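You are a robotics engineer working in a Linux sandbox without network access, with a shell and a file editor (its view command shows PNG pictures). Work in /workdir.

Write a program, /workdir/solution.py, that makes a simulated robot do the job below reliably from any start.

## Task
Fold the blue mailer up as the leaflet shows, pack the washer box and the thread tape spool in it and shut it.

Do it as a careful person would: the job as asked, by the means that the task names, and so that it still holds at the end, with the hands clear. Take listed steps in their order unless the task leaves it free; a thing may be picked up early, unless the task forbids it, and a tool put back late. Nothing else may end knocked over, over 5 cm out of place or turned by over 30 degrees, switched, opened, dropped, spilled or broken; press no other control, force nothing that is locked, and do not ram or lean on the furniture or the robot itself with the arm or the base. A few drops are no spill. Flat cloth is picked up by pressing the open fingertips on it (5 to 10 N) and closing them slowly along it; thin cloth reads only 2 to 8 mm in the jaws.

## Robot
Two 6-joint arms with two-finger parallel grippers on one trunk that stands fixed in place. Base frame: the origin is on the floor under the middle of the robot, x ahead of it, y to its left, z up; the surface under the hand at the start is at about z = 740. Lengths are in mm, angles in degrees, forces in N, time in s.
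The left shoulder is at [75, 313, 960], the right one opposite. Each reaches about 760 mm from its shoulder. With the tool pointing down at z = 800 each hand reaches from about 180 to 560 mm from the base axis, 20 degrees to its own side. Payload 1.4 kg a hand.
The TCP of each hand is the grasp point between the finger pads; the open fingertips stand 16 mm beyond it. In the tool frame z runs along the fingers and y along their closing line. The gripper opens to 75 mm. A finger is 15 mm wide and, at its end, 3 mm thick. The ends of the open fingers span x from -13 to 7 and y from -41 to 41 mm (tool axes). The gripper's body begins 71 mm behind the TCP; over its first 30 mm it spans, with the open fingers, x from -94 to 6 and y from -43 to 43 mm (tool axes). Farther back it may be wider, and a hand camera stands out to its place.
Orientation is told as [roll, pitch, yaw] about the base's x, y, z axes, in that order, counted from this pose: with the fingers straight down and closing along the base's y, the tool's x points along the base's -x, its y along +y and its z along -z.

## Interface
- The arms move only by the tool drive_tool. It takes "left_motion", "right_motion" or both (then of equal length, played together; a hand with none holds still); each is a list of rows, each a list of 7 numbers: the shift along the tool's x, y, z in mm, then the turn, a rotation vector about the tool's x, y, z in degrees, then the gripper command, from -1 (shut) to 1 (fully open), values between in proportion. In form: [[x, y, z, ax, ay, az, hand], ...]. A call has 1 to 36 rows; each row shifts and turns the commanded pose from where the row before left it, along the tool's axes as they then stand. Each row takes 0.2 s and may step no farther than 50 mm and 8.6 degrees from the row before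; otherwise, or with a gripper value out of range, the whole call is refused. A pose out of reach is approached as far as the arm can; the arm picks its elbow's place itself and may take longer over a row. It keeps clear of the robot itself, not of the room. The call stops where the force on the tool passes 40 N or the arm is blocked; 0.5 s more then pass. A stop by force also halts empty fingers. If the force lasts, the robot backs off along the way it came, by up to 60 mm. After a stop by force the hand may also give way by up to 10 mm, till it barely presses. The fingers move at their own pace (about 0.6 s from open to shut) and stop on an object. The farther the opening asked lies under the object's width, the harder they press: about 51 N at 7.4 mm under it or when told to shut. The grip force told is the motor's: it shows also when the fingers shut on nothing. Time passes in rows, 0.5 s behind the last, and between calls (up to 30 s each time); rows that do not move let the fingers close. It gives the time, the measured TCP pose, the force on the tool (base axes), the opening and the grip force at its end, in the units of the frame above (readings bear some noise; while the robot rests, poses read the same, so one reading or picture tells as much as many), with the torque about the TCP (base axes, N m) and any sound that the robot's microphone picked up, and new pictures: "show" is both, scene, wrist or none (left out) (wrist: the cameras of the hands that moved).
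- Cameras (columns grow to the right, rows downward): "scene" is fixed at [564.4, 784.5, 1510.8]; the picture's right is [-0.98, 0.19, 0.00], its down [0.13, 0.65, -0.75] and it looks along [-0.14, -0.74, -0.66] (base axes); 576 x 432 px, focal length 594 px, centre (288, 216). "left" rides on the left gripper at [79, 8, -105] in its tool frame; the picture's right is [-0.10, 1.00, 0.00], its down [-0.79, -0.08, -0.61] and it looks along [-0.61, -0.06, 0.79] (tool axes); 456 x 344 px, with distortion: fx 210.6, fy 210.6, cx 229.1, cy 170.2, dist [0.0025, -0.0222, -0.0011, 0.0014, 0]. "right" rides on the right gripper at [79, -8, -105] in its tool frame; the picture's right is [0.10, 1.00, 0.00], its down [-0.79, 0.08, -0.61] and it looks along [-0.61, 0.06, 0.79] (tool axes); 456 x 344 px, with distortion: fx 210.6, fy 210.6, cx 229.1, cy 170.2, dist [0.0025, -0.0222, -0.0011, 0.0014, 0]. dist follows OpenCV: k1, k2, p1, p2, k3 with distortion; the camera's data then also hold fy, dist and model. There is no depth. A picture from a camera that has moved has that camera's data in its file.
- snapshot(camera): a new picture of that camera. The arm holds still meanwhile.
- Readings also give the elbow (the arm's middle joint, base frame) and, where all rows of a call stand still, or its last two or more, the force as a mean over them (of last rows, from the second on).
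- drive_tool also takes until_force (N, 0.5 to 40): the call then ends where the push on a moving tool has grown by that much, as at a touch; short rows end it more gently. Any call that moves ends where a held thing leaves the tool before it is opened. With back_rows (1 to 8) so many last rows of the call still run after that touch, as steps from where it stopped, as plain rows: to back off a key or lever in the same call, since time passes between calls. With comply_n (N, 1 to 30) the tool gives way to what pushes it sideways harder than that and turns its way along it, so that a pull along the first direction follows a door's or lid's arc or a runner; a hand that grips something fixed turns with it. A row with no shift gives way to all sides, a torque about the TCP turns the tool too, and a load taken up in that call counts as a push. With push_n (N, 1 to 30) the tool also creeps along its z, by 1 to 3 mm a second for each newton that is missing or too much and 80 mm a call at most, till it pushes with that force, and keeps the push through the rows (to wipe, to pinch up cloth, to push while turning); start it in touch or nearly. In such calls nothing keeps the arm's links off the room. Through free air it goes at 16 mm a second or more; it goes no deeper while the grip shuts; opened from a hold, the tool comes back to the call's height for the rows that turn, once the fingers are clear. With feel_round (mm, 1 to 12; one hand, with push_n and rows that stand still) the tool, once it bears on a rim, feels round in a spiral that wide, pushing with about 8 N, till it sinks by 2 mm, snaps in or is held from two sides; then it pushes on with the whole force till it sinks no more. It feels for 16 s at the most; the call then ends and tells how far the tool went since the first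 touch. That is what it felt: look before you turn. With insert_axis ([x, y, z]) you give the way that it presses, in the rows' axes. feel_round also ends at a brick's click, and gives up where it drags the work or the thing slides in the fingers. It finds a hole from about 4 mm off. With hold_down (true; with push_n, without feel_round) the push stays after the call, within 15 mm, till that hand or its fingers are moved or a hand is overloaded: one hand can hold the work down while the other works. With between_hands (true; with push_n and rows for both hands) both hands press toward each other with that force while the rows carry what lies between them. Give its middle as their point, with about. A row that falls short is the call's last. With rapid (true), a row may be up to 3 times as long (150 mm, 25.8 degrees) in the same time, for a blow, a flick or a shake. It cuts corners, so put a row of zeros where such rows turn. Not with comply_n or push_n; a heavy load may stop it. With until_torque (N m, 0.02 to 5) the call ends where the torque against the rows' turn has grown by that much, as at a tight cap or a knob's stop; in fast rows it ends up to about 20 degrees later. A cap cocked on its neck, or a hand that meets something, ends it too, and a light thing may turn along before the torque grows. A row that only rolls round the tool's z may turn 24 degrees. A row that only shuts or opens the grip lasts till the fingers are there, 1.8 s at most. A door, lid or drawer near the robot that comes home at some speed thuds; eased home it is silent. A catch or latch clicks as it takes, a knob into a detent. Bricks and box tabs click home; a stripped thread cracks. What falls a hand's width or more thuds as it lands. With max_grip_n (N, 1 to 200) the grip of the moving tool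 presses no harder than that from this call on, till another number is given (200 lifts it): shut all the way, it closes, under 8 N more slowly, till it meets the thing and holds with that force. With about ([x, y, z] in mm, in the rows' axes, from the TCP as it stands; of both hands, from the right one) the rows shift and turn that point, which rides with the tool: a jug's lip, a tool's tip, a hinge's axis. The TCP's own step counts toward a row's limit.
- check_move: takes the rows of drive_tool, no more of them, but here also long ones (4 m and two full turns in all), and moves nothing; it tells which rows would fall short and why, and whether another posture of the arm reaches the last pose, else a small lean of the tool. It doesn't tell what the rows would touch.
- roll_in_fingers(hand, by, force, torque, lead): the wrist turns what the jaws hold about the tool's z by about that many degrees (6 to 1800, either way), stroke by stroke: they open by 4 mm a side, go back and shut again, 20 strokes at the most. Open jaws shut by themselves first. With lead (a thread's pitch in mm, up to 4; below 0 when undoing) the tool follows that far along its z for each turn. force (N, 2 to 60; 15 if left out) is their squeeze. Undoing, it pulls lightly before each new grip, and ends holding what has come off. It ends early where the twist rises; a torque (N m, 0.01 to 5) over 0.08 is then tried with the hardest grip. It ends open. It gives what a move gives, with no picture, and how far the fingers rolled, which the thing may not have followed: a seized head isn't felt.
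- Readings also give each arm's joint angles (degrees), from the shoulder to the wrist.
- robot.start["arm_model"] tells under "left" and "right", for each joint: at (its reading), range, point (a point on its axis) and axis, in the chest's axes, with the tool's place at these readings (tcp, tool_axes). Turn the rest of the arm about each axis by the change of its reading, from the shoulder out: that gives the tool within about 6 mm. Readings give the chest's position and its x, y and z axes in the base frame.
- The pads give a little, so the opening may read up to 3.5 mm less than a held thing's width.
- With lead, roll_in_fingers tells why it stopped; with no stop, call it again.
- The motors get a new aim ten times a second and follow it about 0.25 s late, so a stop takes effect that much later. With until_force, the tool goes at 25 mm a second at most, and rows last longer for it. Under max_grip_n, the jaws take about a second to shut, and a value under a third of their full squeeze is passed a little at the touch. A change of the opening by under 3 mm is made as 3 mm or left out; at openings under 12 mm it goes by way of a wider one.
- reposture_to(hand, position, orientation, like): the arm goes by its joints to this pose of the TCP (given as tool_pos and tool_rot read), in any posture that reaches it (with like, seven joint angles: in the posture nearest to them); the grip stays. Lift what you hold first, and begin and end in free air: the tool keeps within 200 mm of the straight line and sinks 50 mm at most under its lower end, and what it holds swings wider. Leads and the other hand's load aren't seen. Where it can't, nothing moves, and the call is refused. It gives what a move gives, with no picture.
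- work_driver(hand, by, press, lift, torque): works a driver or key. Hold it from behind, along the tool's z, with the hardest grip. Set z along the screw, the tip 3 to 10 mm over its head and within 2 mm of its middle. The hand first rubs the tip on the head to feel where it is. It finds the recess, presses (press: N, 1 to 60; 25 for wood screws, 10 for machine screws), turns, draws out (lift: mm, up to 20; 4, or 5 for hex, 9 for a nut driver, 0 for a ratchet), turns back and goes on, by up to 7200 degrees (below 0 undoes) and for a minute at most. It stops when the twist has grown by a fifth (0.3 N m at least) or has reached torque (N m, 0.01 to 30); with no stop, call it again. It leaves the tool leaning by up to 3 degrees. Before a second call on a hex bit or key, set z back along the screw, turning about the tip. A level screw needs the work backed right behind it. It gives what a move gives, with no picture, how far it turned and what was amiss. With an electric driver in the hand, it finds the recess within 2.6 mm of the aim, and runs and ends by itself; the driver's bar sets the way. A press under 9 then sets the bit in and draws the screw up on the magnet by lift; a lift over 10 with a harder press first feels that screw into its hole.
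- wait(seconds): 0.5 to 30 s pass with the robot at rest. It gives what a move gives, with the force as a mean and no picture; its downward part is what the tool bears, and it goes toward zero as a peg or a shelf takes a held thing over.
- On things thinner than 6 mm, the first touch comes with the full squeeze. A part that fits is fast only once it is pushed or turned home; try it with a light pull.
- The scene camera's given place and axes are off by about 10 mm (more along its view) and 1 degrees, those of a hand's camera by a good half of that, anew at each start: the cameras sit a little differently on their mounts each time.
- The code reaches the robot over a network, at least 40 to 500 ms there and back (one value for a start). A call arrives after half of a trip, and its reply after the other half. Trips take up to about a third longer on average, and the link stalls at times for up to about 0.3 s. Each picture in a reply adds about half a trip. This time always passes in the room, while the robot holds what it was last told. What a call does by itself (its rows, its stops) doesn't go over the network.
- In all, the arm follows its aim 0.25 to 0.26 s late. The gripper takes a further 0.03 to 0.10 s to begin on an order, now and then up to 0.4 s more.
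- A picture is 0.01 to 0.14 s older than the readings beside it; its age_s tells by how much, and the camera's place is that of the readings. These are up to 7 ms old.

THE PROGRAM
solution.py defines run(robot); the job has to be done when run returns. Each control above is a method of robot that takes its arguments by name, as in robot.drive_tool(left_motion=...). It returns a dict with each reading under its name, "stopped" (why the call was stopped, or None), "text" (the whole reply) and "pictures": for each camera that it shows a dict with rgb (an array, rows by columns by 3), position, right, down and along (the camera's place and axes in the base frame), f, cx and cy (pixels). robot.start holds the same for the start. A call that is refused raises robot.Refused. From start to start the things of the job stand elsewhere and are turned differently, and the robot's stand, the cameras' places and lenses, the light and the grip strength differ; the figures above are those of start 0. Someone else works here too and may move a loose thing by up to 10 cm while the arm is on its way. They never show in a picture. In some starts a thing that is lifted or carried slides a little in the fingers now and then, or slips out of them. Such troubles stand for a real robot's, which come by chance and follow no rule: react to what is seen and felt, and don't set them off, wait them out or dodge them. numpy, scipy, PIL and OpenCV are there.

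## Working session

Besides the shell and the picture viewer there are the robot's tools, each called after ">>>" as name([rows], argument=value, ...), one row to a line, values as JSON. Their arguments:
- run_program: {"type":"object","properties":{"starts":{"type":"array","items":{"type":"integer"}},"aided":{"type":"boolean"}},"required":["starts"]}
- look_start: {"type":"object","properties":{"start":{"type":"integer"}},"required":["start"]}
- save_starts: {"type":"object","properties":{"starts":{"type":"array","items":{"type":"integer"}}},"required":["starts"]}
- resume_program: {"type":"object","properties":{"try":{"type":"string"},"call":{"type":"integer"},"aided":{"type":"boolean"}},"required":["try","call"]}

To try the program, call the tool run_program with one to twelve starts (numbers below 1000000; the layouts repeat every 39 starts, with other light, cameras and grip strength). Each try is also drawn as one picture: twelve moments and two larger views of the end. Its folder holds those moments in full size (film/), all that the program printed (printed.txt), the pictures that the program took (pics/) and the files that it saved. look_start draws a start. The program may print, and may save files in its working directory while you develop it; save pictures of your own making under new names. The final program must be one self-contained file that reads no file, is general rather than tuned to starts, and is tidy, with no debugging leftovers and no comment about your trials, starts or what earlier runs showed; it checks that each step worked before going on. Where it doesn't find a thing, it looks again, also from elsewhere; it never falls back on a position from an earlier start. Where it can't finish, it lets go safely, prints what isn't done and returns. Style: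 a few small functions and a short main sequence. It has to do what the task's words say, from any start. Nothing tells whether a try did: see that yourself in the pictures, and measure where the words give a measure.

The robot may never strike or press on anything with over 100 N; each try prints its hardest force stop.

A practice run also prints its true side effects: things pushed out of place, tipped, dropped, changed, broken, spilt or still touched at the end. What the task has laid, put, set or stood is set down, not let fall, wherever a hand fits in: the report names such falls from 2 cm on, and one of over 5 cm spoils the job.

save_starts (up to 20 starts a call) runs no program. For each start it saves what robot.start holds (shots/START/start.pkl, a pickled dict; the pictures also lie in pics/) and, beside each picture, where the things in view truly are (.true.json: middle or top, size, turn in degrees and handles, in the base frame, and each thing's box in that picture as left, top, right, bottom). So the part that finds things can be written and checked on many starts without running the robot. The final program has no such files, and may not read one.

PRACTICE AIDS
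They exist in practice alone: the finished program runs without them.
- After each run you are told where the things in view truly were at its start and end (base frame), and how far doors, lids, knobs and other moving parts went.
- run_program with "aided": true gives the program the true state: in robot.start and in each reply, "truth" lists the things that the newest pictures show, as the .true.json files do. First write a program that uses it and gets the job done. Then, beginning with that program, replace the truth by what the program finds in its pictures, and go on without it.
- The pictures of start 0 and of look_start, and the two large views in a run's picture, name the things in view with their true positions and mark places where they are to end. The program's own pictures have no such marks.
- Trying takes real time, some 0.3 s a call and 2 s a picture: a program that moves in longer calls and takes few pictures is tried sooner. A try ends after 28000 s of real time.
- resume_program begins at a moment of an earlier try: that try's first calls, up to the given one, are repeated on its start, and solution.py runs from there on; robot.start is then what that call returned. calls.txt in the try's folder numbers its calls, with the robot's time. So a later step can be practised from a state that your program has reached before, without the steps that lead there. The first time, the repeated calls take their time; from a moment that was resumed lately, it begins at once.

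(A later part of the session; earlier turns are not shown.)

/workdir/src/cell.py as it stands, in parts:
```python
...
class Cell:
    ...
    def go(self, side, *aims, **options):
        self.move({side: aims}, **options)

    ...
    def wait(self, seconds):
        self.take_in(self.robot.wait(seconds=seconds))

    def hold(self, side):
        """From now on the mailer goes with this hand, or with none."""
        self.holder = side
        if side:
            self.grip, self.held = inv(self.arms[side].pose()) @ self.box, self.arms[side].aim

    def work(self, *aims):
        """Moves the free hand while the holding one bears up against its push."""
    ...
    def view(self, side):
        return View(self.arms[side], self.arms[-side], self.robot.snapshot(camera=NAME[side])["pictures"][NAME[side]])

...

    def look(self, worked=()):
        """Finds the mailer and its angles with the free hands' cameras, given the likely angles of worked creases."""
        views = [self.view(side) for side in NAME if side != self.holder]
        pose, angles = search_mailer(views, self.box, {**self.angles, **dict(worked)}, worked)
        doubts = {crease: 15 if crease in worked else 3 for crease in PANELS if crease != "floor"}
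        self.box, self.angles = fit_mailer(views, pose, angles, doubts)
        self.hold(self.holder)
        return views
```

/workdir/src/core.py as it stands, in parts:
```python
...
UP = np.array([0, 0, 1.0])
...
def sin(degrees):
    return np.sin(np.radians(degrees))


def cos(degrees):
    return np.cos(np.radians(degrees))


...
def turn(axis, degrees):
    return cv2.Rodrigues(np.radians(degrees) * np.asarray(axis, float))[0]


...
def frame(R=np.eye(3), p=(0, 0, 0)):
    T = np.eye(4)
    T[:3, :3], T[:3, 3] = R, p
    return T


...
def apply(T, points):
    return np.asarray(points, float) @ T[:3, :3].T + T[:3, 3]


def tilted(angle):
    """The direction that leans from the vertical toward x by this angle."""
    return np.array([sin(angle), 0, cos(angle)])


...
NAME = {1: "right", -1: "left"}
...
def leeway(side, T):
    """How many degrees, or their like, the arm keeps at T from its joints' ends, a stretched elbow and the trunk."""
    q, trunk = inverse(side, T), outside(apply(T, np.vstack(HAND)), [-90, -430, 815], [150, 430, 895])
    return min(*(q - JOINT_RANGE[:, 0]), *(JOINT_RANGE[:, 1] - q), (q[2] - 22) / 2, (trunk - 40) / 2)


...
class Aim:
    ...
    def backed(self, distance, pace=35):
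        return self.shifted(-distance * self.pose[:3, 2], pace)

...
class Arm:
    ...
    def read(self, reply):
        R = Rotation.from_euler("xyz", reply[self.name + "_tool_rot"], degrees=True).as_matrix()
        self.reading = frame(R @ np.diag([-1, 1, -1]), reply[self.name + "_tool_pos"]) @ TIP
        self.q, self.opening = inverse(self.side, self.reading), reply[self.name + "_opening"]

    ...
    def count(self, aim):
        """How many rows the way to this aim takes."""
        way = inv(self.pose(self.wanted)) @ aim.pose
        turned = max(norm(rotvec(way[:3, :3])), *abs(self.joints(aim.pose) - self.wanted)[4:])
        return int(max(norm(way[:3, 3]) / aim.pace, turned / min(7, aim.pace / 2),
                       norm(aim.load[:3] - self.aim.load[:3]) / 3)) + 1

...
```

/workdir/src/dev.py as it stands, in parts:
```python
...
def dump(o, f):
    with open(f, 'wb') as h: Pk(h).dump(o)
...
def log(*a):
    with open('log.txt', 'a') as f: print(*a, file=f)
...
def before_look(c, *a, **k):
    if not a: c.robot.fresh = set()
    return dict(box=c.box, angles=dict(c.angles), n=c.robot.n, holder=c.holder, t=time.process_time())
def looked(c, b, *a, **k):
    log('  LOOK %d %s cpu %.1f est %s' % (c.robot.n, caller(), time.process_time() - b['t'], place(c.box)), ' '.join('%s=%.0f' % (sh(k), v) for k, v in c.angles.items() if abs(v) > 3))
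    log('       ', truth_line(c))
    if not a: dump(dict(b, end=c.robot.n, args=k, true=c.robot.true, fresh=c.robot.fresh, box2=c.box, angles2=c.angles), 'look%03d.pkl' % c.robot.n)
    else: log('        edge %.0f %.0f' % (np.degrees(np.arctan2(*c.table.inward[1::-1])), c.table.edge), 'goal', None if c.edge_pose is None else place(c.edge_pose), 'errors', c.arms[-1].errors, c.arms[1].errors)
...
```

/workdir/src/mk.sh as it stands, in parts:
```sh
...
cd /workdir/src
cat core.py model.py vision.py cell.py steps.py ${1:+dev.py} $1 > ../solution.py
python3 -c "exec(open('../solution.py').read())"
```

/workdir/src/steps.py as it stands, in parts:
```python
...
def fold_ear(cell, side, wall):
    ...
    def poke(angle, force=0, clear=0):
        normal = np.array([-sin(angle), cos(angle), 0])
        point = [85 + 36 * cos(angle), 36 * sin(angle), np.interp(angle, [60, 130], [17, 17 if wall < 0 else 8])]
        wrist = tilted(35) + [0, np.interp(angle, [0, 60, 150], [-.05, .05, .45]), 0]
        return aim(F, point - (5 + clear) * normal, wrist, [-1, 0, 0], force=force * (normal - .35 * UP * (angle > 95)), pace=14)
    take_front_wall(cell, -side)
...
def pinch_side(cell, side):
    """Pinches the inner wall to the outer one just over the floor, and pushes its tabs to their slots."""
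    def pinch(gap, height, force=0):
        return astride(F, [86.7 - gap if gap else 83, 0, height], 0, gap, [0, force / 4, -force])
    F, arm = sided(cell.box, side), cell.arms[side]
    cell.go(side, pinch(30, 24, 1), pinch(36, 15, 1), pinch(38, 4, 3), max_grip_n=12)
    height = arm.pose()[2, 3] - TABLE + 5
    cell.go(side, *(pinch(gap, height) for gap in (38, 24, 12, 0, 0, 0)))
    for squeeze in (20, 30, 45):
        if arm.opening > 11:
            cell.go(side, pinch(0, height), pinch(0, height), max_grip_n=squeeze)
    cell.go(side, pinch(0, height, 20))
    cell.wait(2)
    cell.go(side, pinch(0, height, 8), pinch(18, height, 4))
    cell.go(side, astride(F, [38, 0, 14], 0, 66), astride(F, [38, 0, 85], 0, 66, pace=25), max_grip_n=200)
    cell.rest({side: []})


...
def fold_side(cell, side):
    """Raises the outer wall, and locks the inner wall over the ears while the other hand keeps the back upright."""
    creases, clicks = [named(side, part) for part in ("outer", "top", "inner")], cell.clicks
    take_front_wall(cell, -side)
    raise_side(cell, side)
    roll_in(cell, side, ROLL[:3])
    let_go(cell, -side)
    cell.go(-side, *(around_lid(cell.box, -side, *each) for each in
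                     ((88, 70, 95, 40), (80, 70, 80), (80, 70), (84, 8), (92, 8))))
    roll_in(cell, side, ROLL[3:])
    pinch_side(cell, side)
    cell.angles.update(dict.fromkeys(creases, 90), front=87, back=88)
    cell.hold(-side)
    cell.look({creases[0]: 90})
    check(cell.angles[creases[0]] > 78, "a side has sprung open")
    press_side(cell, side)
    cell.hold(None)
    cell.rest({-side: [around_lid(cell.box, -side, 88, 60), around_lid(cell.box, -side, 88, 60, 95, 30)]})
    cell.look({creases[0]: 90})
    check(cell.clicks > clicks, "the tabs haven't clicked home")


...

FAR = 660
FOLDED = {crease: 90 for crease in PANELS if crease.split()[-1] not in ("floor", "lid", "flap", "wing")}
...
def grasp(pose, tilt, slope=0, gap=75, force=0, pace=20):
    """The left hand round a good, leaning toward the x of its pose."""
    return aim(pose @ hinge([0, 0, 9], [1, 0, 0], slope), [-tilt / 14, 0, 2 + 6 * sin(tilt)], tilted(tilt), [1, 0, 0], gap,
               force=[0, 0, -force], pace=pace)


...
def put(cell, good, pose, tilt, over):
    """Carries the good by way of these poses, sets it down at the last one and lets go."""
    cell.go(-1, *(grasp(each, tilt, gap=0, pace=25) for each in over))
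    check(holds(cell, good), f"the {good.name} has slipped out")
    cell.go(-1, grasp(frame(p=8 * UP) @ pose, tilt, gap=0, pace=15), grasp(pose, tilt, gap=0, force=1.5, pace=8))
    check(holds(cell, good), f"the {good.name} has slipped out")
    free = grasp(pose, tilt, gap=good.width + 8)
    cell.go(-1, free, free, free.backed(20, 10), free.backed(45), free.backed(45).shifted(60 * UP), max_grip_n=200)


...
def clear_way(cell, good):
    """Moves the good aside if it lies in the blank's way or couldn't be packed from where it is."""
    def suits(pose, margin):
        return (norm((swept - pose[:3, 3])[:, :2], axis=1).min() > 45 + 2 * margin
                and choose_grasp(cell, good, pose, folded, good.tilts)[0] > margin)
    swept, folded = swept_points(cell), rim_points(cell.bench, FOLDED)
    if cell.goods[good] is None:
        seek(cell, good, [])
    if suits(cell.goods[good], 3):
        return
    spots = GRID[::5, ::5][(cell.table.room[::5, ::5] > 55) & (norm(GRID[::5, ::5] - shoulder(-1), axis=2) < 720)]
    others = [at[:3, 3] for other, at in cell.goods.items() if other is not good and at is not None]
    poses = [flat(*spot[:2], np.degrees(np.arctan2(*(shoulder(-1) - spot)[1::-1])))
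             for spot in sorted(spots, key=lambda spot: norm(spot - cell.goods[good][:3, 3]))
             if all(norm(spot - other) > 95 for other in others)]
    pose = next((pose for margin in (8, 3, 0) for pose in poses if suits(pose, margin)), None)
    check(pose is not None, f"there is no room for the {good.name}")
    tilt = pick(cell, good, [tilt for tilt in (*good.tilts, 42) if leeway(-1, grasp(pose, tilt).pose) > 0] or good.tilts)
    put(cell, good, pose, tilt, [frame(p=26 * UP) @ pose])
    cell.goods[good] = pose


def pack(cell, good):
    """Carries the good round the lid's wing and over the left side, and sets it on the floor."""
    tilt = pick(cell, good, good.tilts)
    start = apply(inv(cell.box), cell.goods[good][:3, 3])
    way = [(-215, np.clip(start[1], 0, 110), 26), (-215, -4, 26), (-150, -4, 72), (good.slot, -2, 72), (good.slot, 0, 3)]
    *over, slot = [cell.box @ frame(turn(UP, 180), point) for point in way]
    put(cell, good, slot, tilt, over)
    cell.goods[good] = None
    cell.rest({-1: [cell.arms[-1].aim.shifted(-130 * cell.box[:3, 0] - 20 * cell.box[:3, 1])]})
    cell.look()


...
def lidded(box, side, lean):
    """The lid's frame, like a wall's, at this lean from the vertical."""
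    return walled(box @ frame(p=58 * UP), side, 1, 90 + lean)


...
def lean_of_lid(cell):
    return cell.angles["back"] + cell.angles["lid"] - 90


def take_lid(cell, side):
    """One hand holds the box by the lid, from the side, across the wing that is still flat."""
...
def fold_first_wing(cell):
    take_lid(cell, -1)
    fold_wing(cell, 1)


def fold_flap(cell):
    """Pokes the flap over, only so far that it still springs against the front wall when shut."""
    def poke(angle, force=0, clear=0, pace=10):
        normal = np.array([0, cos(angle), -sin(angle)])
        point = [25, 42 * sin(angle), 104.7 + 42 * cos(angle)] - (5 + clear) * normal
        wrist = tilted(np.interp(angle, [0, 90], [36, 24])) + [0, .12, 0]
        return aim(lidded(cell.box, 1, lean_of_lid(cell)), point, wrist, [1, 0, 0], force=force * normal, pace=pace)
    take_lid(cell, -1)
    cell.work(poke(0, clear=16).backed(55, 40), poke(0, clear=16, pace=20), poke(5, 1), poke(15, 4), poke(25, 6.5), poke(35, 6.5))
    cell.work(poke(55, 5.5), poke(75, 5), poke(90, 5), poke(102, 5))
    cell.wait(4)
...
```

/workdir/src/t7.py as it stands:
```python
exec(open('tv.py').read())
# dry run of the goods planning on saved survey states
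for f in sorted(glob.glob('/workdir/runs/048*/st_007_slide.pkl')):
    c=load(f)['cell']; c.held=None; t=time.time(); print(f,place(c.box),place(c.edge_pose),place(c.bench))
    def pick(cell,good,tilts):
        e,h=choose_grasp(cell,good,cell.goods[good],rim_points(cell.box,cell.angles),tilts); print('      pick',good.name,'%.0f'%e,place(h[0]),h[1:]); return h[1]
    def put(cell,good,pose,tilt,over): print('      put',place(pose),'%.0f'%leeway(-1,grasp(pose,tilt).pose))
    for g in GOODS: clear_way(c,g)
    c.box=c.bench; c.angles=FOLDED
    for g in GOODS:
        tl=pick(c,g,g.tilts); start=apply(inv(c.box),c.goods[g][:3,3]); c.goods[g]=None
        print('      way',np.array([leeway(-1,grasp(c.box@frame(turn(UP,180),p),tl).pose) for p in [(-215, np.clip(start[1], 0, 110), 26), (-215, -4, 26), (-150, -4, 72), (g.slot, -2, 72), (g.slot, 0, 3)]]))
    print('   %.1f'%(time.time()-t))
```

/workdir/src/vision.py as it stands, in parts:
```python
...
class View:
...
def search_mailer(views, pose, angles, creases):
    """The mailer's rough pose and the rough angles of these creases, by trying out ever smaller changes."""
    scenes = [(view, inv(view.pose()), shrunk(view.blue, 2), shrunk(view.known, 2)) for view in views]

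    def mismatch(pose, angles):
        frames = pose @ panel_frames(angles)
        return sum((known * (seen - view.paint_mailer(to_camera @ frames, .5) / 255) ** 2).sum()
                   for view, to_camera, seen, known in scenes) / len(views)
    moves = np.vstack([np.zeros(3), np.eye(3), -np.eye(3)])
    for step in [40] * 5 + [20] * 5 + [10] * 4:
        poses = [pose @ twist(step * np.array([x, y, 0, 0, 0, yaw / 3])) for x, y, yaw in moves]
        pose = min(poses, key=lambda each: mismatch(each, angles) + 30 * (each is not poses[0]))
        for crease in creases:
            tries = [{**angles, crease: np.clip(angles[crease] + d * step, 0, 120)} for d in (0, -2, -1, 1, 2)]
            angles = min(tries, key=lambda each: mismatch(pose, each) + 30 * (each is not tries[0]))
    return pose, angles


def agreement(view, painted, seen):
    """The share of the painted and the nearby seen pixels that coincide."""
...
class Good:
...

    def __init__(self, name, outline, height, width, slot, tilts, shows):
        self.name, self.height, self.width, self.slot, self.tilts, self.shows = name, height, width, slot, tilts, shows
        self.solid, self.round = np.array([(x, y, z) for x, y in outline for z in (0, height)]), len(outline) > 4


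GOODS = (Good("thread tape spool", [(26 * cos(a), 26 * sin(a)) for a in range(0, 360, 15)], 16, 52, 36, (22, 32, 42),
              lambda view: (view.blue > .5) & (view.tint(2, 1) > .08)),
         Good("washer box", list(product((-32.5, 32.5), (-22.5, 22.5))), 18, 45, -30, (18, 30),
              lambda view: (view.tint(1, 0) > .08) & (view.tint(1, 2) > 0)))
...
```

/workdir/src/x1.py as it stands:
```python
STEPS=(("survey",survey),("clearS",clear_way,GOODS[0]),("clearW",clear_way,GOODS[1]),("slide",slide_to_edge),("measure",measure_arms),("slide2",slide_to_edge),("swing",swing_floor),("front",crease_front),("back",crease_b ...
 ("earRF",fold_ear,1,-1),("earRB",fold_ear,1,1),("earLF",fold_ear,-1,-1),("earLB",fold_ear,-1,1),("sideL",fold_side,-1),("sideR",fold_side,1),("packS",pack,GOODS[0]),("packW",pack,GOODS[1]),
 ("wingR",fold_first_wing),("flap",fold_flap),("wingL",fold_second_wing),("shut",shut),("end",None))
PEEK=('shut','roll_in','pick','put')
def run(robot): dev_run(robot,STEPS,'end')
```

```bash
cd /workdir/src; python3 - <<'E'
s=open('steps.py').read()
def rep(a,b):
    global s
    assert s.count(a)==1,(s.count(a),a)
    s=s.replace(a,b)
rep('''        point = [85 + 36 * cos(angle), 36 * sin(angle), np.interp(angle, [60, 130], [17, 17 if wall < 0 else 8])]
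        wrist = tilted(35) + [0, np.interp(angle, [0, 60, 150], [-.05, .05, .45]), 0]
''','''        height = np.interp(angle, [40, 70, 130], [25, 17, 8]) if wall > 0 else 17
        point = [85 + 36 * cos(angle), 36 * sin(angle), height]
        wrist = tilted(np.interp(height, [17, 25], [35, 41])) + [0, np.interp(angle, [0, 60, 150], [-.05, .05, .45]), 0]
''')
rep('''    cell.go(side, pinch(0, height, 20))
''','''    cell.go(side, pinch(0, height, 26), max_grip_n=12)
''')
rep('''    cell.hold(-side)
    cell.look({creases[0]: 90})
''','''    cell.hold(-side)
    cell.look(dict.fromkeys(creases, 90), dict.fromkeys(creases, 54))
''')
rep('''    way = [(-215, np.clip(start[1], 0, 110), 26), (-215, -4, 26), (-150, -4, 72), (good.slot, -2, 72), (good.slot, 0, 3)]
    *over, slot = [cell.box @ frame(turn(UP, 180), point) for point in way]
''','''    y = tilt - 29
    way = [(-205, np.clip(start[1], 0, 110), 26), (-205, -5, 26), (-150, -5, 72), (good.slot, -5, 72), (good.slot, y, 62),
           (good.slot, y, 3)]
    *over, slot = [cell.box @ frame(turn(UP, -90), point) for point in way]
''')
rep("gap=good.width + 8)","gap=good.width + 7)")
rep('''    take_lid(cell, -1)
    cell.work(poke(0, clear=16).backed(55, 40), poke(0, clear=16, pace=20), poke(5, 1), poke(15, 4), poke(25, 6.5), poke(35, 6.5))
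    cell.work(poke(55, 5.5), poke(75, 5), poke(90, 5), poke(102, 5))
    cell.wait(4)
''','''    take_lid(cell, -1)
    cell.work(poke(0, clear=16).backed(55, 40), poke(0, clear=16, pace=20), poke(10, 1.5))
    reached, force = 10, 3
    for _ in range(12):
        goal = min(reached + 22, 100)
        cell.work(poke(goal, force))
        _, ahead, up = apply(inv(lidded(cell.box, 1, lean_of_lid(cell))), cell.arms[1].pose()[:3, 3])
        reached = np.degrees(np.arctan2(ahead, up - 104.7)) + 7
        force = np.clip(force + (goal - reached) / 12, 3, 9)
        log('      reached', reached, np.hypot(ahead, up - 104.7), force)
        if reached > 94:
            break
    cell.wait(4)
''')
open('steps.py','w').write(s)
s=open('vision.py').read()
rep("16, 52, 36, (22, 32, 42),","16, 52, 31,")
rep("18, 45, -30, (18, 30),","18, 45, -31,")
rep("slot, tilts, shows):","slot, shows):")
rep("self.slot, self.tilts, self.shows = name, height, width, slot, tilts, shows","self.slot, self.shows = name, height, width, slot, shows")
rep('''    """The mailer's rough pose and the rough angles of these creases, by trying out ever smaller changes."""''','''    """The mailer's rough pose, the rough angles of these creases and their mismatch, by ever smaller trials."""''')
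rep('''    return pose, angles


def agreement''','''    return pose, angles, mismatch(pose, angles)


def agreement''')
open('vision.py','w').write(s)
s=open('steps.py').read()
s=s.replace("[tilt for tilt in (*good.tilts, 42) if leeway(-1, grasp(pose, tilt).pose) > 0] or good.tilts","[tilt for tilt in (18, *TILTS) if leeway(-1, grasp(pose, tilt).pose) > 0] or TILTS").replace("good.tilts","TILTS").replace("FAR = 660","FAR, TILTS = 660, (32, 42)")
open('steps.py','w').write(s)
s=open('cell.py').read()
rep('''    def look(self, worked=()):
        """Finds the mailer and its angles with the free hands' cameras, given the likely angles of worked creases."""
        views = [self.view(side) for side in NAME if side != self.holder]
        pose, angles = search_mailer(views, self.box, {**self.angles, **dict(worked)}, worked)
''','''    def look(self, *guesses):
        """Finds the mailer and its angles with the free hands' cameras, given likely angles of the worked creases."""
        views, worked = [self.view(side) for side in NAME if side != self.holder], guesses[0] if guesses else {}
        found = [search_mailer(views, self.box, {**self.angles, **guess}, worked) for guess in guesses or [{}]]
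        pose, angles, _ = min(found, key=lambda each: each[2])
''')
open('cell.py','w').write(s)
s=open('dev.py').read()
rep("    if not a: c.robot.fresh = set()","    if not (a and isinstance(a[0], list)): c.robot.fresh = set()")
rep("    if not a: dump(dict(b, end=c.robot.n, args=k,","    if not (a and isinstance(a[0], list)): dump(dict(b, end=c.robot.n, args=a,")
open('dev.py','w').write(s)
E
sed -i 's/g.tilts/TILTS/; s/turn(UP,180)/turn(UP,-90)/; s/-215/-205/g' t7.py; python3 t7.py; sed -i "s/^PEEK=.*/PEEK=('shut','roll_in','put','pinch_side','fold_flap','work')/" x1.py; ./mk.sh x1.py
```

```text
/workdir/runs/048_start0/st_007_slide.pkl [ 357.2   18.1 -135.9] [ 421.8   93.1 -120. ] [400.   0. -90.]
      pick thread tape spool 14 [625.  100.2 160. ] (32, 0)
      put [660.  180.  168.7] 12
      pick washer box 14 [ 560.   233.4 -177.3] (32, 0)
      put [620. 300. 180.] 26
      pick thread tape spool 14 [660.  180.  148.7] (42, 0)
      way [49.1 18.5 18.5 19.5 22.3]
      pick washer box 14 [620. 300. 180.] (32, 0)
      way [43.2 23.1 23.1 24.1 25.1]
   0.2
/workdir/runs/048_start18/st_007_slide.pkl [ 422.4  -96.2 -134.6] [ 420.8   10.7 -127. ] [400. -20. -92.]
      pick washer box 14 [580.6 186.1 152.2] (18, 0)
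      put [600.  220.  171.6] 14
      pick thread tape spool 9 [664.4  75.8 160. ] (42, 0)
      way [47.3 21.8 20.9 18.7 21.5]
      pick washer box 14 [600.  220.  171.6] (32, 0)
      way [41.3 26.4 25.4 24.3 25.3]
   0.2
/workdir/runs/048_start36/st_007_slide.pkl [411.7 -84.8 -70.8] [ 400.3  132.5 -122. ] [400.   0. -90.]
      pick thread tape spool 14 [634.2 134.9 120. ] (42, 0)
      put [680.  200.  170.8] 20
      pick washer box 14 [488.4 194.5  88.4] (18, 0)
      put [620. 300. 180.] 8
      pick thread tape spool 9 [680.  200.  170.8] (42, 0)
      way [49.1 18.5 18.5 19.5 22.3]
      pick washer box 14 [620. 300. 180.] (32, 0)
      way [43.2 23.1 23.1 24.1 25.1]
   0.3
/workdir/runs/048_start4/st_007_slide.pkl [ 510.2 -266.9  121.4] [ 400.2  -60.8 -135. ] [400.  -76.  -97.6]
      pick thread tape spool -4 [669.6 -15.1  80. ] (42, 0)
      put [680.  140.  165.5] 16
      pick washer box 14 [ 586.5  115.1 -157.7] (32, 0)
      put [580.  160.  164.9] 31
      pick thread tape spool 5 [680.  140.  145.5] (42, 0)
      way [41.4 31.6 28.  17.  19.9]
      pick washer box 14 [580.  160.  164.9] (32, 0)
      way [34.8 36.1 32.5 25.6 26.6]
   0.5
```

>>> run_program(starts=[0,18,4,36], aided=true)

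```text
start 0: the program ran to its end; ended at 22 s after 14 calls; force stops 0; side effects: none; picture: runs/050_start0/film.png
truly, at the start (base frame, mm): blue mailer middle [364.0, 16.0, 741.0], turned -137.0 degrees; washer box middle [567.0, 229.0, 749.0], turned -178.0 degrees; blue mailer inside top [366.0, 13.0, 743.0], turned -137.0 degrees; thread tape spool middle [633.0, 96.0, 748.0], turned 35.0 degrees; blue mailer right outer wall middle [278.0, -65.0, 741.0], turned to -0.0 degrees (shut 90.0, open 0.0); blue mailer right wall top middle [254.0, -87.0, 741.0], turned to 0.0 degrees (shut 90.0, open 0.0); blue mailer right front ear middle [229.0, 1.0, 741.0], turned to -0.0 degrees (shut 90.0, open 0.0); blue mailer right inner wall middle [231.0, -109.0, 741.0], turned to 0.0 degrees (shut 90.0, open 0.0); blue mailer right back ear middle [340.0, -118.0, 741.0], turned to 0.0 degrees (shut 90.0, open 0.0); blue mailer front wall middle [307.0, 76.0, 741.0], turned to -0.0 degrees (shut 90.0, open 0.0); blue mailer back wall middle [421.0, -45.0, 741.0], turned to -0.0 degrees (shut 90.0, open 0.0); blue mailer right lid wing middle [405.0, -172.0, 741.0], turned to 0.0 degrees (shut 90.0, open 0.0); blue mailer lid middle [476.0, -104.0, 741.0], turned to -0.0 degrees (shut 90.0, open 0.0); blue mailer left front ear middle [387.0, 149.0, 741.0], turned to -0.0 degrees (shut 90.0, open 0.0); blue mailer left outer wall middle [449.0, 96.0, 741.0], turned to -0.0 degrees (shut 90.0, open 0.0); blue mailer left back ear middle [499.0, 30.0, 741.0], turned to 0.0 degrees (shut 90.0, open 0.0)
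truly, at the end (base frame, mm): blue mailer middle [364.0, 16.0, 741.0], turned -137.0 degrees; washer box middle [567.0, 229.0, 749.0], turned -178.0 degrees; blue mailer inside top [366.0, 13.0, 743.0], turned -137.0 degrees; thread tape spool middle [596.0, 135.0, 748.0], turned 32.0 degrees; blue mailer left inner wall middle [496.0, 140.0, 741.0], turned to 0.0 degrees (shut 90.0, open 0.0); blue mailer left back ear middle [499.0, 30.0, 741.0], turned to 0.0 degrees (shut 90.0, open 0.0); blue mailer left wall top middle [473.0, 118.0, 741.0], turned to 0.0 degrees (shut 90.0, open 0.0); blue mailer left lid wing middle [548.0, -37.0, 741.0], turned to 0.0 degrees (shut 90.0, open 0.0); blue mailer left outer wall middle [449.0, 96.0, 741.0], turned to -0.0 degrees (shut 90.0, open 0.0); yellow dish towel middle [833.0, 27.0, 769.0], its own corners [[876.0, -91.0, 746.0], [839.0, 11.0, 741.0], [812.0, 117.0, 741.0], [898.0, 49.0, 741.0]], 16% lying open; blue mailer left front ear middle [387.0, 149.0, 741.0], turned to -0.0 degrees (shut 90.0, open 0.0); blue mailer back wall middle [421.0, -45.0, 741.0], turned to -0.0 degrees (shut 90.0, open 0.0); blue mailer lid middle [476.0, -104.0, 741.0], turned to -0.0 degrees (shut 90.0, open 0.0); blue mailer right lid wing middle [405.0, -172.0, 741.0], turned to 0.0 degrees (shut 90.0, open 0.0); blue mailer tuck flap middle [529.0, -161.0, 741.0], turned to -0.0 degrees (shut 90.0, open 0.0); blue mailer right back ear middle [340.0, -118.0, 741.0], turned to 0.0 degrees (shut 90.0, open 0.0)
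truly, parts that move: blue mailer right outer wall turns from 90 (shut) to 0 (open) degrees: -0 at the start, -0 to -0 on the way, -0 at the end; blue mailer right wall top turns from 90 (shut) to 0 (open) degrees: 0 at the start, 0 to 0 on the way, 0 at the end; blue mailer right front ear turns from 90 (shut) to 0 (open) degrees: -0 at the start, -0 to -0 on the way, -0 at the end; blue mailer right inner wall turns from 90 (shut) to 0 (open) degrees: 0 at the start, 0 to 0 on the way, 0 at the end; blue mailer right back ear turns from 90 (shut) to 0 (open) degrees: 0 at the start, 0 to 0 on the way, 0 at the end; blue mailer front wall turns from 90 (shut) to 0 (open) degrees: -0 at the start, -0 to -0 on the way, -0 at the end; blue mailer back wall turns from 90 (shut) to 0 (open) degrees: -0 at the start, -0 to -0 on the way, -0 at the end; blue mailer right lid wing turns from 90 (shut) to 0 (open) degrees: 0 at the start, 0 to 0 on the way, 0 at the end
FAILED clearS the thread tape spool wasn't caught

start 18: the program ran to its end; ended at 433 s after 164 calls; force stops 0; side effects: none; picture: runs/050_start18/film.png
truly, at the start (base frame, mm): blue mailer middle [421.0, -96.0, 741.0], turned -135.0 degrees; washer box middle [581.0, 189.0, 749.0], turned 152.0 degrees; blue mailer inside top [424.0, -99.0, 743.0], turned -135.0 degrees; thread tape spool middle [665.0, 78.0, 748.0], turned 45.0 degrees; blue mailer right front ear middle [287.0, -115.0, 741.0], turned to -0.0 degrees (shut 90.0, open 0.0); blue mailer right outer wall middle [338.0, -179.0, 741.0], turned to -0.0 degrees (shut 90.0, open 0.0); blue mailer right wall top middle [315.0, -202.0, 741.0], turned to 0.0 degrees (shut 90.0, open 0.0); blue mailer front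 wall middle [363.0, -37.0, 741.0], turned to 0.0 degrees (shut 90.0, open 0.0); blue mailer right inner wall middle [293.0, -224.0, 741.0], turned to 0.0 degrees (shut 90.0, open 0.0); blue mailer right back ear middle [402.0, -230.0, 741.0], turned to 0.0 degrees (shut 90.0, open 0.0); blue mailer back wall middle [480.0, -155.0, 741.0], turned to -0.0 degrees (shut 90.0, open 0.0); blue mailer left front ear middle [440.0, 39.0, 741.0], turned to -0.0 degrees (shut 90.0, open 0.0); blue mailer left outer wall middle [504.0, -13.0, 741.0], turned to -0.0 degrees (shut 90.0, open 0.0); blue mailer right lid wing middle [468.0, -282.0, 741.0], turned to 0.0 degrees (shut 90.0, open 0.0); blue mailer lid middle [537.0, -212.0, 741.0], turned to -0.0 degrees (shut 90.0, open 0.0); blue mailer left back ear middle [556.0, -77.0, 741.0], turned to 0.0 degrees (shut 90.0, open 0.0)
truly, at the end (base frame, mm): blue mailer middle [388.0, -24.0, 741.0], turned -90.0 degrees; washer box middle [605.0, 186.0, 749.0], turned 169.0 degrees; blue mailer inside top [392.0, -24.0, 743.0], turned -90.0 degrees; thread tape spool middle [400.0, -48.0, 751.0], turned 61.0 degrees; blue mailer right lid wing middle [443.0, -122.0, 853.0], turned to -1.3 degrees (shut 90.0, open 0.0); blue mailer right wall top middle [388.0, -109.0, 799.0], turned to 91.0 degrees (shut 90.0, open 0.0); blue mailer right outer wall middle [388.0, -112.0, 771.0], turned to 89.5 degrees (shut 90.0, open 0.0); blue mailer left lid wing middle [444.0, 74.0, 853.0], turned to 0.0 degrees (shut 90.0, open 0.0); blue mailer tuck flap middle [443.0, -24.0, 930.0], turned to -0.0 degrees (shut 90.0, open 0.0); blue mailer lid middle [443.0, -24.0, 852.0], turned to 0.5 degrees (shut 90.0, open 0.0); blue mailer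 front wall middle [334.0, -24.0, 770.0], turned to 89.4 degrees (shut 90.0, open 0.0); blue mailer left outer wall middle [389.0, 65.0, 771.0], turned to 89.5 degrees (shut 90.0, open 0.0); blue mailer left wall top middle [389.0, 61.0, 800.0], turned to 89.3 degrees (shut 90.0, open 0.0); blue mailer left inner wall middle [389.0, 58.0, 771.0], turned to 90.0 degrees (shut 90.0, open 0.0); blue mailer back wall middle [443.0, -24.0, 771.0], turned to 89.4 degrees (shut 90.0, open 0.0); yellow dish towel middle [868.0, -8.0, 769.0], its own corners [[911.0, -126.0, 746.0], [874.0, -24.0, 741.0], [847.0, 81.0, 741.0], [934.0, 14.0, 741.0]], 16% lying open
truly, parts that move: blue mailer right front ear turns from 90 (shut) to 0 (open) degrees: -0 at the start, -3.9 to 160.3 on the way, 89.5 at the end; blue mailer right outer wall turns from 90 (shut) to 0 (open) degrees: -0 at the start, -0 to 90.4 on the way, 89.5 at the end; blue mailer right wall top turns from 90 (shut) to 0 (open) degrees: 0 at the start, -0.2 to 98.2 on the way, 91 at the end; blue mailer front wall turns from 90 (shut) to 0 (open) degrees: 0 at the start, 0 to 137.6 on the way, 89.4 at the end; blue mailer right inner wall turns from 90 (shut) to 0 (open) degrees: 0 at the start, 0 to 105.2 on the way, 88.3 at the end; blue mailer right back ear turns from 90 (shut) to 0 (open) degrees: 0 at the start, -3.6 to 154.4 on the way, 89.5 at the end; blue mailer back wall turns from 90 (shut) to 0 (open) degrees: -0 at the start, -0 to 137.5 on the way, 89.4 at the end; blue mailer left front ear turns from 90 (shut) to 0 (open) degrees: -0 at the start, -3.9 to 154.9 on the way, 89.5 at the end
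FAILED packW the washer box wasn't caught

start 4: the program ran to its end; ended at 333 s after 123 calls; force stops 0; side effects: returns front is still touched; picture: runs/050_start4/film.png
truly, at the start (base frame, mm): blue mailer middle [519.0, -269.0, 741.0], turned 121.0 degrees; washer box middle [595.0, 117.0, 749.0], turned 22.0 degrees; blue mailer inside top [515.0, -271.0, 743.0], turned 121.0 degrees; thread tape spool middle [679.0, -20.0, 748.0], turned 55.0 degrees; blue mailer right lid wing middle [327.0, -271.0, 741.0], turned to 0.0 degrees (shut 90.0, open 0.0); blue mailer right back ear middle [393.0, -218.0, 741.0], turned to 0.0 degrees (shut 90.0, open 0.0); blue mailer lid middle [378.0, -354.0, 741.0], turned to -0.0 degrees (shut 90.0, open 0.0); blue mailer tuck flap middle [312.0, -395.0, 741.0], turned to -0.0 degrees (shut 90.0, open 0.0); blue mailer back wall middle [448.0, -312.0, 741.0], turned to -0.0 degrees (shut 90.0, open 0.0); blue mailer right outer wall middle [458.0, -168.0, 741.0], turned to -0.0 degrees (shut 90.0, open 0.0); blue mailer right wall top middle [441.0, -141.0, 741.0], turned to 0.0 degrees (shut 90.0, open 0.0); blue mailer right inner wall middle [424.0, -114.0, 741.0], turned to 0.0 degrees (shut 90.0, open 0.0); blue mailer left lid wing middle [429.0, -438.0, 741.0], turned to 0.0 degrees (shut 90.0, open 0.0); blue mailer left back ear middle [505.0, -404.0, 741.0], turned to 0.0 degrees (shut 90.0, open 0.0); blue mailer right front ear middle [532.0, -134.0, 741.0], turned to -0.0 degrees (shut 90.0, open 0.0); blue mailer front wall middle [589.0, -226.0, 741.0], turned to 0.0 degrees (shut 90.0, open 0.0)
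truly, at the end (base frame, mm): blue mailer middle [401.0, -75.0, 741.0], turned -97.0 degrees; washer box middle [578.0, 161.0, 749.0], turned -18.0 degrees; blue mailer inside top [405.0, -76.0, 743.0], turned -97.0 degrees; thread tape spool middle [699.0, 81.0, 748.0], turned 64.0 degrees; blue mailer right front ear middle [360.0, -156.0, 770.0], turned to 88.7 degrees (shut 90.0, open 0.0); blue mailer front wall middle [347.0, -69.0, 770.0], turned to 88.5 degrees (shut 90.0, open 0.0); blue mailer right outer wall middle [387.0, -192.0, 742.0], turned to 0.7 degrees (shut 90.0, open 0.0); blue mailer right back ear middle [426.0, -164.0, 773.0], turned to 88.9 degrees (shut 90.0, open 0.0); blue mailer right wall top middle [383.0, -224.0, 742.0], turned to 1.1 degrees (shut 90.0, open 0.0); blue mailer back wall middle [460.0, -82.0, 770.0], turned to 79.5 degrees (shut 90.0, open 0.0); blue mailer left front ear middle [380.0, 13.0, 770.0], turned to 90.2 degrees (shut 90.0, open 0.0); blue mailer right inner wall middle [379.0, -255.0, 743.0], turned to 0.3 degrees (shut 90.0, open 0.0); blue mailer right lid wing middle [463.0, -181.0, 851.0], turned to 1.0 degrees (shut 90.0, open 0.0); blue mailer lid middle [475.0, -84.0, 850.0], turned to -0.6 degrees (shut 90.0, open 0.0); blue mailer left inner wall middle [423.0, 105.0, 742.0], turned to 0.5 degrees (shut 90.0, open 0.0); blue mailer left lid wing middle [487.0, 13.0, 851.0], turned to -1.4 degrees (shut 90.0, open 0.0)
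truly, parts that move: blue mailer right lid wing turns from 90 (shut) to 0 (open) degrees: 0 at the start, 0 to 1.3 on the way, 1 at the end; blue mailer right back ear turns from 90 (shut) to 0 (open) degrees: 0 at the start, -3.6 to 152 on the way, 88.9 at the end; blue mailer lid turns from 90 (shut) to 0 (open) degrees: -0 at the start, -0.6 to 0.5 on the way, -0.6 at the end; blue mailer tuck flap turns from 90 (shut) to 0 (open) degrees: -0 at the start, -0 to 0.4 on the way, 0.4 at the end; blue mailer back wall turns from 90 (shut) to 0 (open) degrees: -0 at the start, -0 to 137.3 on the way, 79.5 at the end; blue mailer right outer wall turns from 90 (shut) to 0 (open) degrees: -0 at the start, -0.2 to 2.6 on the way, 0.7 at the end; blue mailer right wall top turns from 90 (shut) to 0 (open) degrees: 0 at the start, -0.3 to 2 on the way, 1.1 at the end; blue mailer right inner wall turns from 90 (shut) to 0 (open) degrees: 0 at the start, 0 to 0.3 on the way, 0.3 at the end
FAILED earLB an ear doesn't stay in

start 36: the program ran to its end; ended at 352 s after 130 calls; force stops 0; side effects: returns lid is still touched; picture: runs/050_start36/film.png
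truly, at the start (base frame, mm): blue mailer middle [421.0, -81.0, 741.0], turned -70.0 degrees; washer box middle [493.0, 200.0, 749.0], turned 89.0 degrees; blue mailer inside top [425.0, -80.0, 743.0], turned -70.0 degrees; thread tape spool middle [637.0, 143.0, 748.0], turned 47.0 degrees; blue mailer left inner wall middle [359.0, 90.0, 741.0], turned to 0.0 degrees (shut 90.0, open 0.0); blue mailer left wall top middle [370.0, 60.0, 741.0], turned to 0.0 degrees (shut 90.0, open 0.0); blue mailer front wall middle [344.0, -109.0, 741.0], turned to 0.0 degrees (shut 90.0, open 0.0); blue mailer left outer wall middle [381.0, 30.0, 741.0], turned to -0.0 degrees (shut 90.0, open 0.0); blue mailer right front ear middle [382.0, -211.0, 741.0], turned to -0.0 degrees (shut 90.0, open 0.0); blue mailer left back ear middle [461.0, 49.0, 741.0], turned to 0.0 degrees (shut 90.0, open 0.0); blue mailer left front ear middle [308.0, -7.0, 741.0], turned to -0.0 degrees (shut 90.0, open 0.0); blue mailer right outer wall middle [461.0, -191.0, 741.0], turned to -0.0 degrees (shut 90.0, open 0.0); blue mailer left lid wing middle [543.0, 68.0, 741.0], turned to 0.0 degrees (shut 90.0, open 0.0); blue mailer right wall top middle [472.0, -222.0, 741.0], turned to 0.0 degrees (shut 90.0, open 0.0); blue mailer back wall middle [499.0, -52.0, 741.0], turned to -0.0 degrees (shut 90.0, open 0.0); blue mailer right inner wall middle [483.0, -252.0, 741.0], turned to 0.0 degrees (shut 90.0, open 0.0)
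truly, at the end (base frame, mm): blue mailer middle [394.0, -7.0, 741.0], turned -91.0 degrees; washer box middle [616.0, 306.0, 749.0], turned -178.0 degrees; blue mailer inside top [398.0, -7.0, 743.0], turned -91.0 degrees; thread tape spool middle [675.0, 207.0, 748.0], turned 17.0 degrees; blue mailer right lid wing middle [459.0, -106.0, 852.0], turned to -1.1 degrees (shut 90.0, open 0.0); blue mailer lid middle [460.0, -8.0, 851.0], turned to 1.0 degrees (shut 90.0, open 0.0); blue mailer right back ear middle [427.0, -93.0, 772.0], turned to 87.6 degrees (shut 90.0, open 0.0); blue mailer tuck flap middle [467.0, -8.0, 929.0], turned to 0.3 degrees (shut 90.0, open 0.0); blue mailer back wall middle [451.0, -8.0, 770.0], turned to 83.4 degrees (shut 90.0, open 0.0); blue mailer right front ear middle [359.0, -91.0, 772.0], turned to 90.9 degrees (shut 90.0, open 0.0); blue mailer right outer wall middle [393.0, -125.0, 742.0], turned to 0.6 degrees (shut 90.0, open 0.0); blue mailer left wall top middle [395.0, 117.0, 791.0], turned to 48.4 degrees (shut 90.0, open 0.0); blue mailer right wall top middle [393.0, -157.0, 742.0], turned to 0.9 degrees (shut 90.0, open 0.0); blue mailer left inner wall middle [395.0, 89.0, 802.0], turned to 63.5 degrees (shut 90.0, open 0.0); blue mailer front wall middle [336.0, -6.0, 770.0], turned to 82.5 degrees (shut 90.0, open 0.0); blue mailer left lid wing middle [461.0, 90.0, 852.0], turned to 0.3 degrees (shut 90.0, open 0.0)
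truly, parts that move: blue mailer left inner wall turns from 90 (shut) to 0 (open) degrees: 0 at the start, 0 to 109.6 on the way, 63.5 at the end; blue mailer left wall top turns from 90 (shut) to 0 (open) degrees: 0 at the start, -0.2 to 88.1 on the way, 48.4 at the end; blue mailer front wall turns from 90 (shut) to 0 (open) degrees: 0 at the start, 0 to 138.7 on the way, 82.5 at the end; blue mailer left outer wall turns from 90 (shut) to 0 (open) degrees: -0 at the start, -0 to 90.4 on the way, 51.9 at the end; blue mailer right front ear turns from 90 (shut) to 0 (open) degrees: -0 at the start, -5.5 to 155.9 on the way, 90.9 at the end; blue mailer left back ear turns from 90 (shut) to 0 (open) degrees: 0 at the start, -1.2 to 151 on the way, 88.6 at the end; blue mailer left front ear turns from 90 (shut) to 0 (open) degrees: -0 at the start, -5.5 to 151.8 on the way, 86.9 at the end; blue mailer right outer wall turns from 90 (shut) to 0 (open) degrees: -0 at the start, -0 to 8.8 on the way, 0.6 at the end
FAILED sideL a side has sprung open
```

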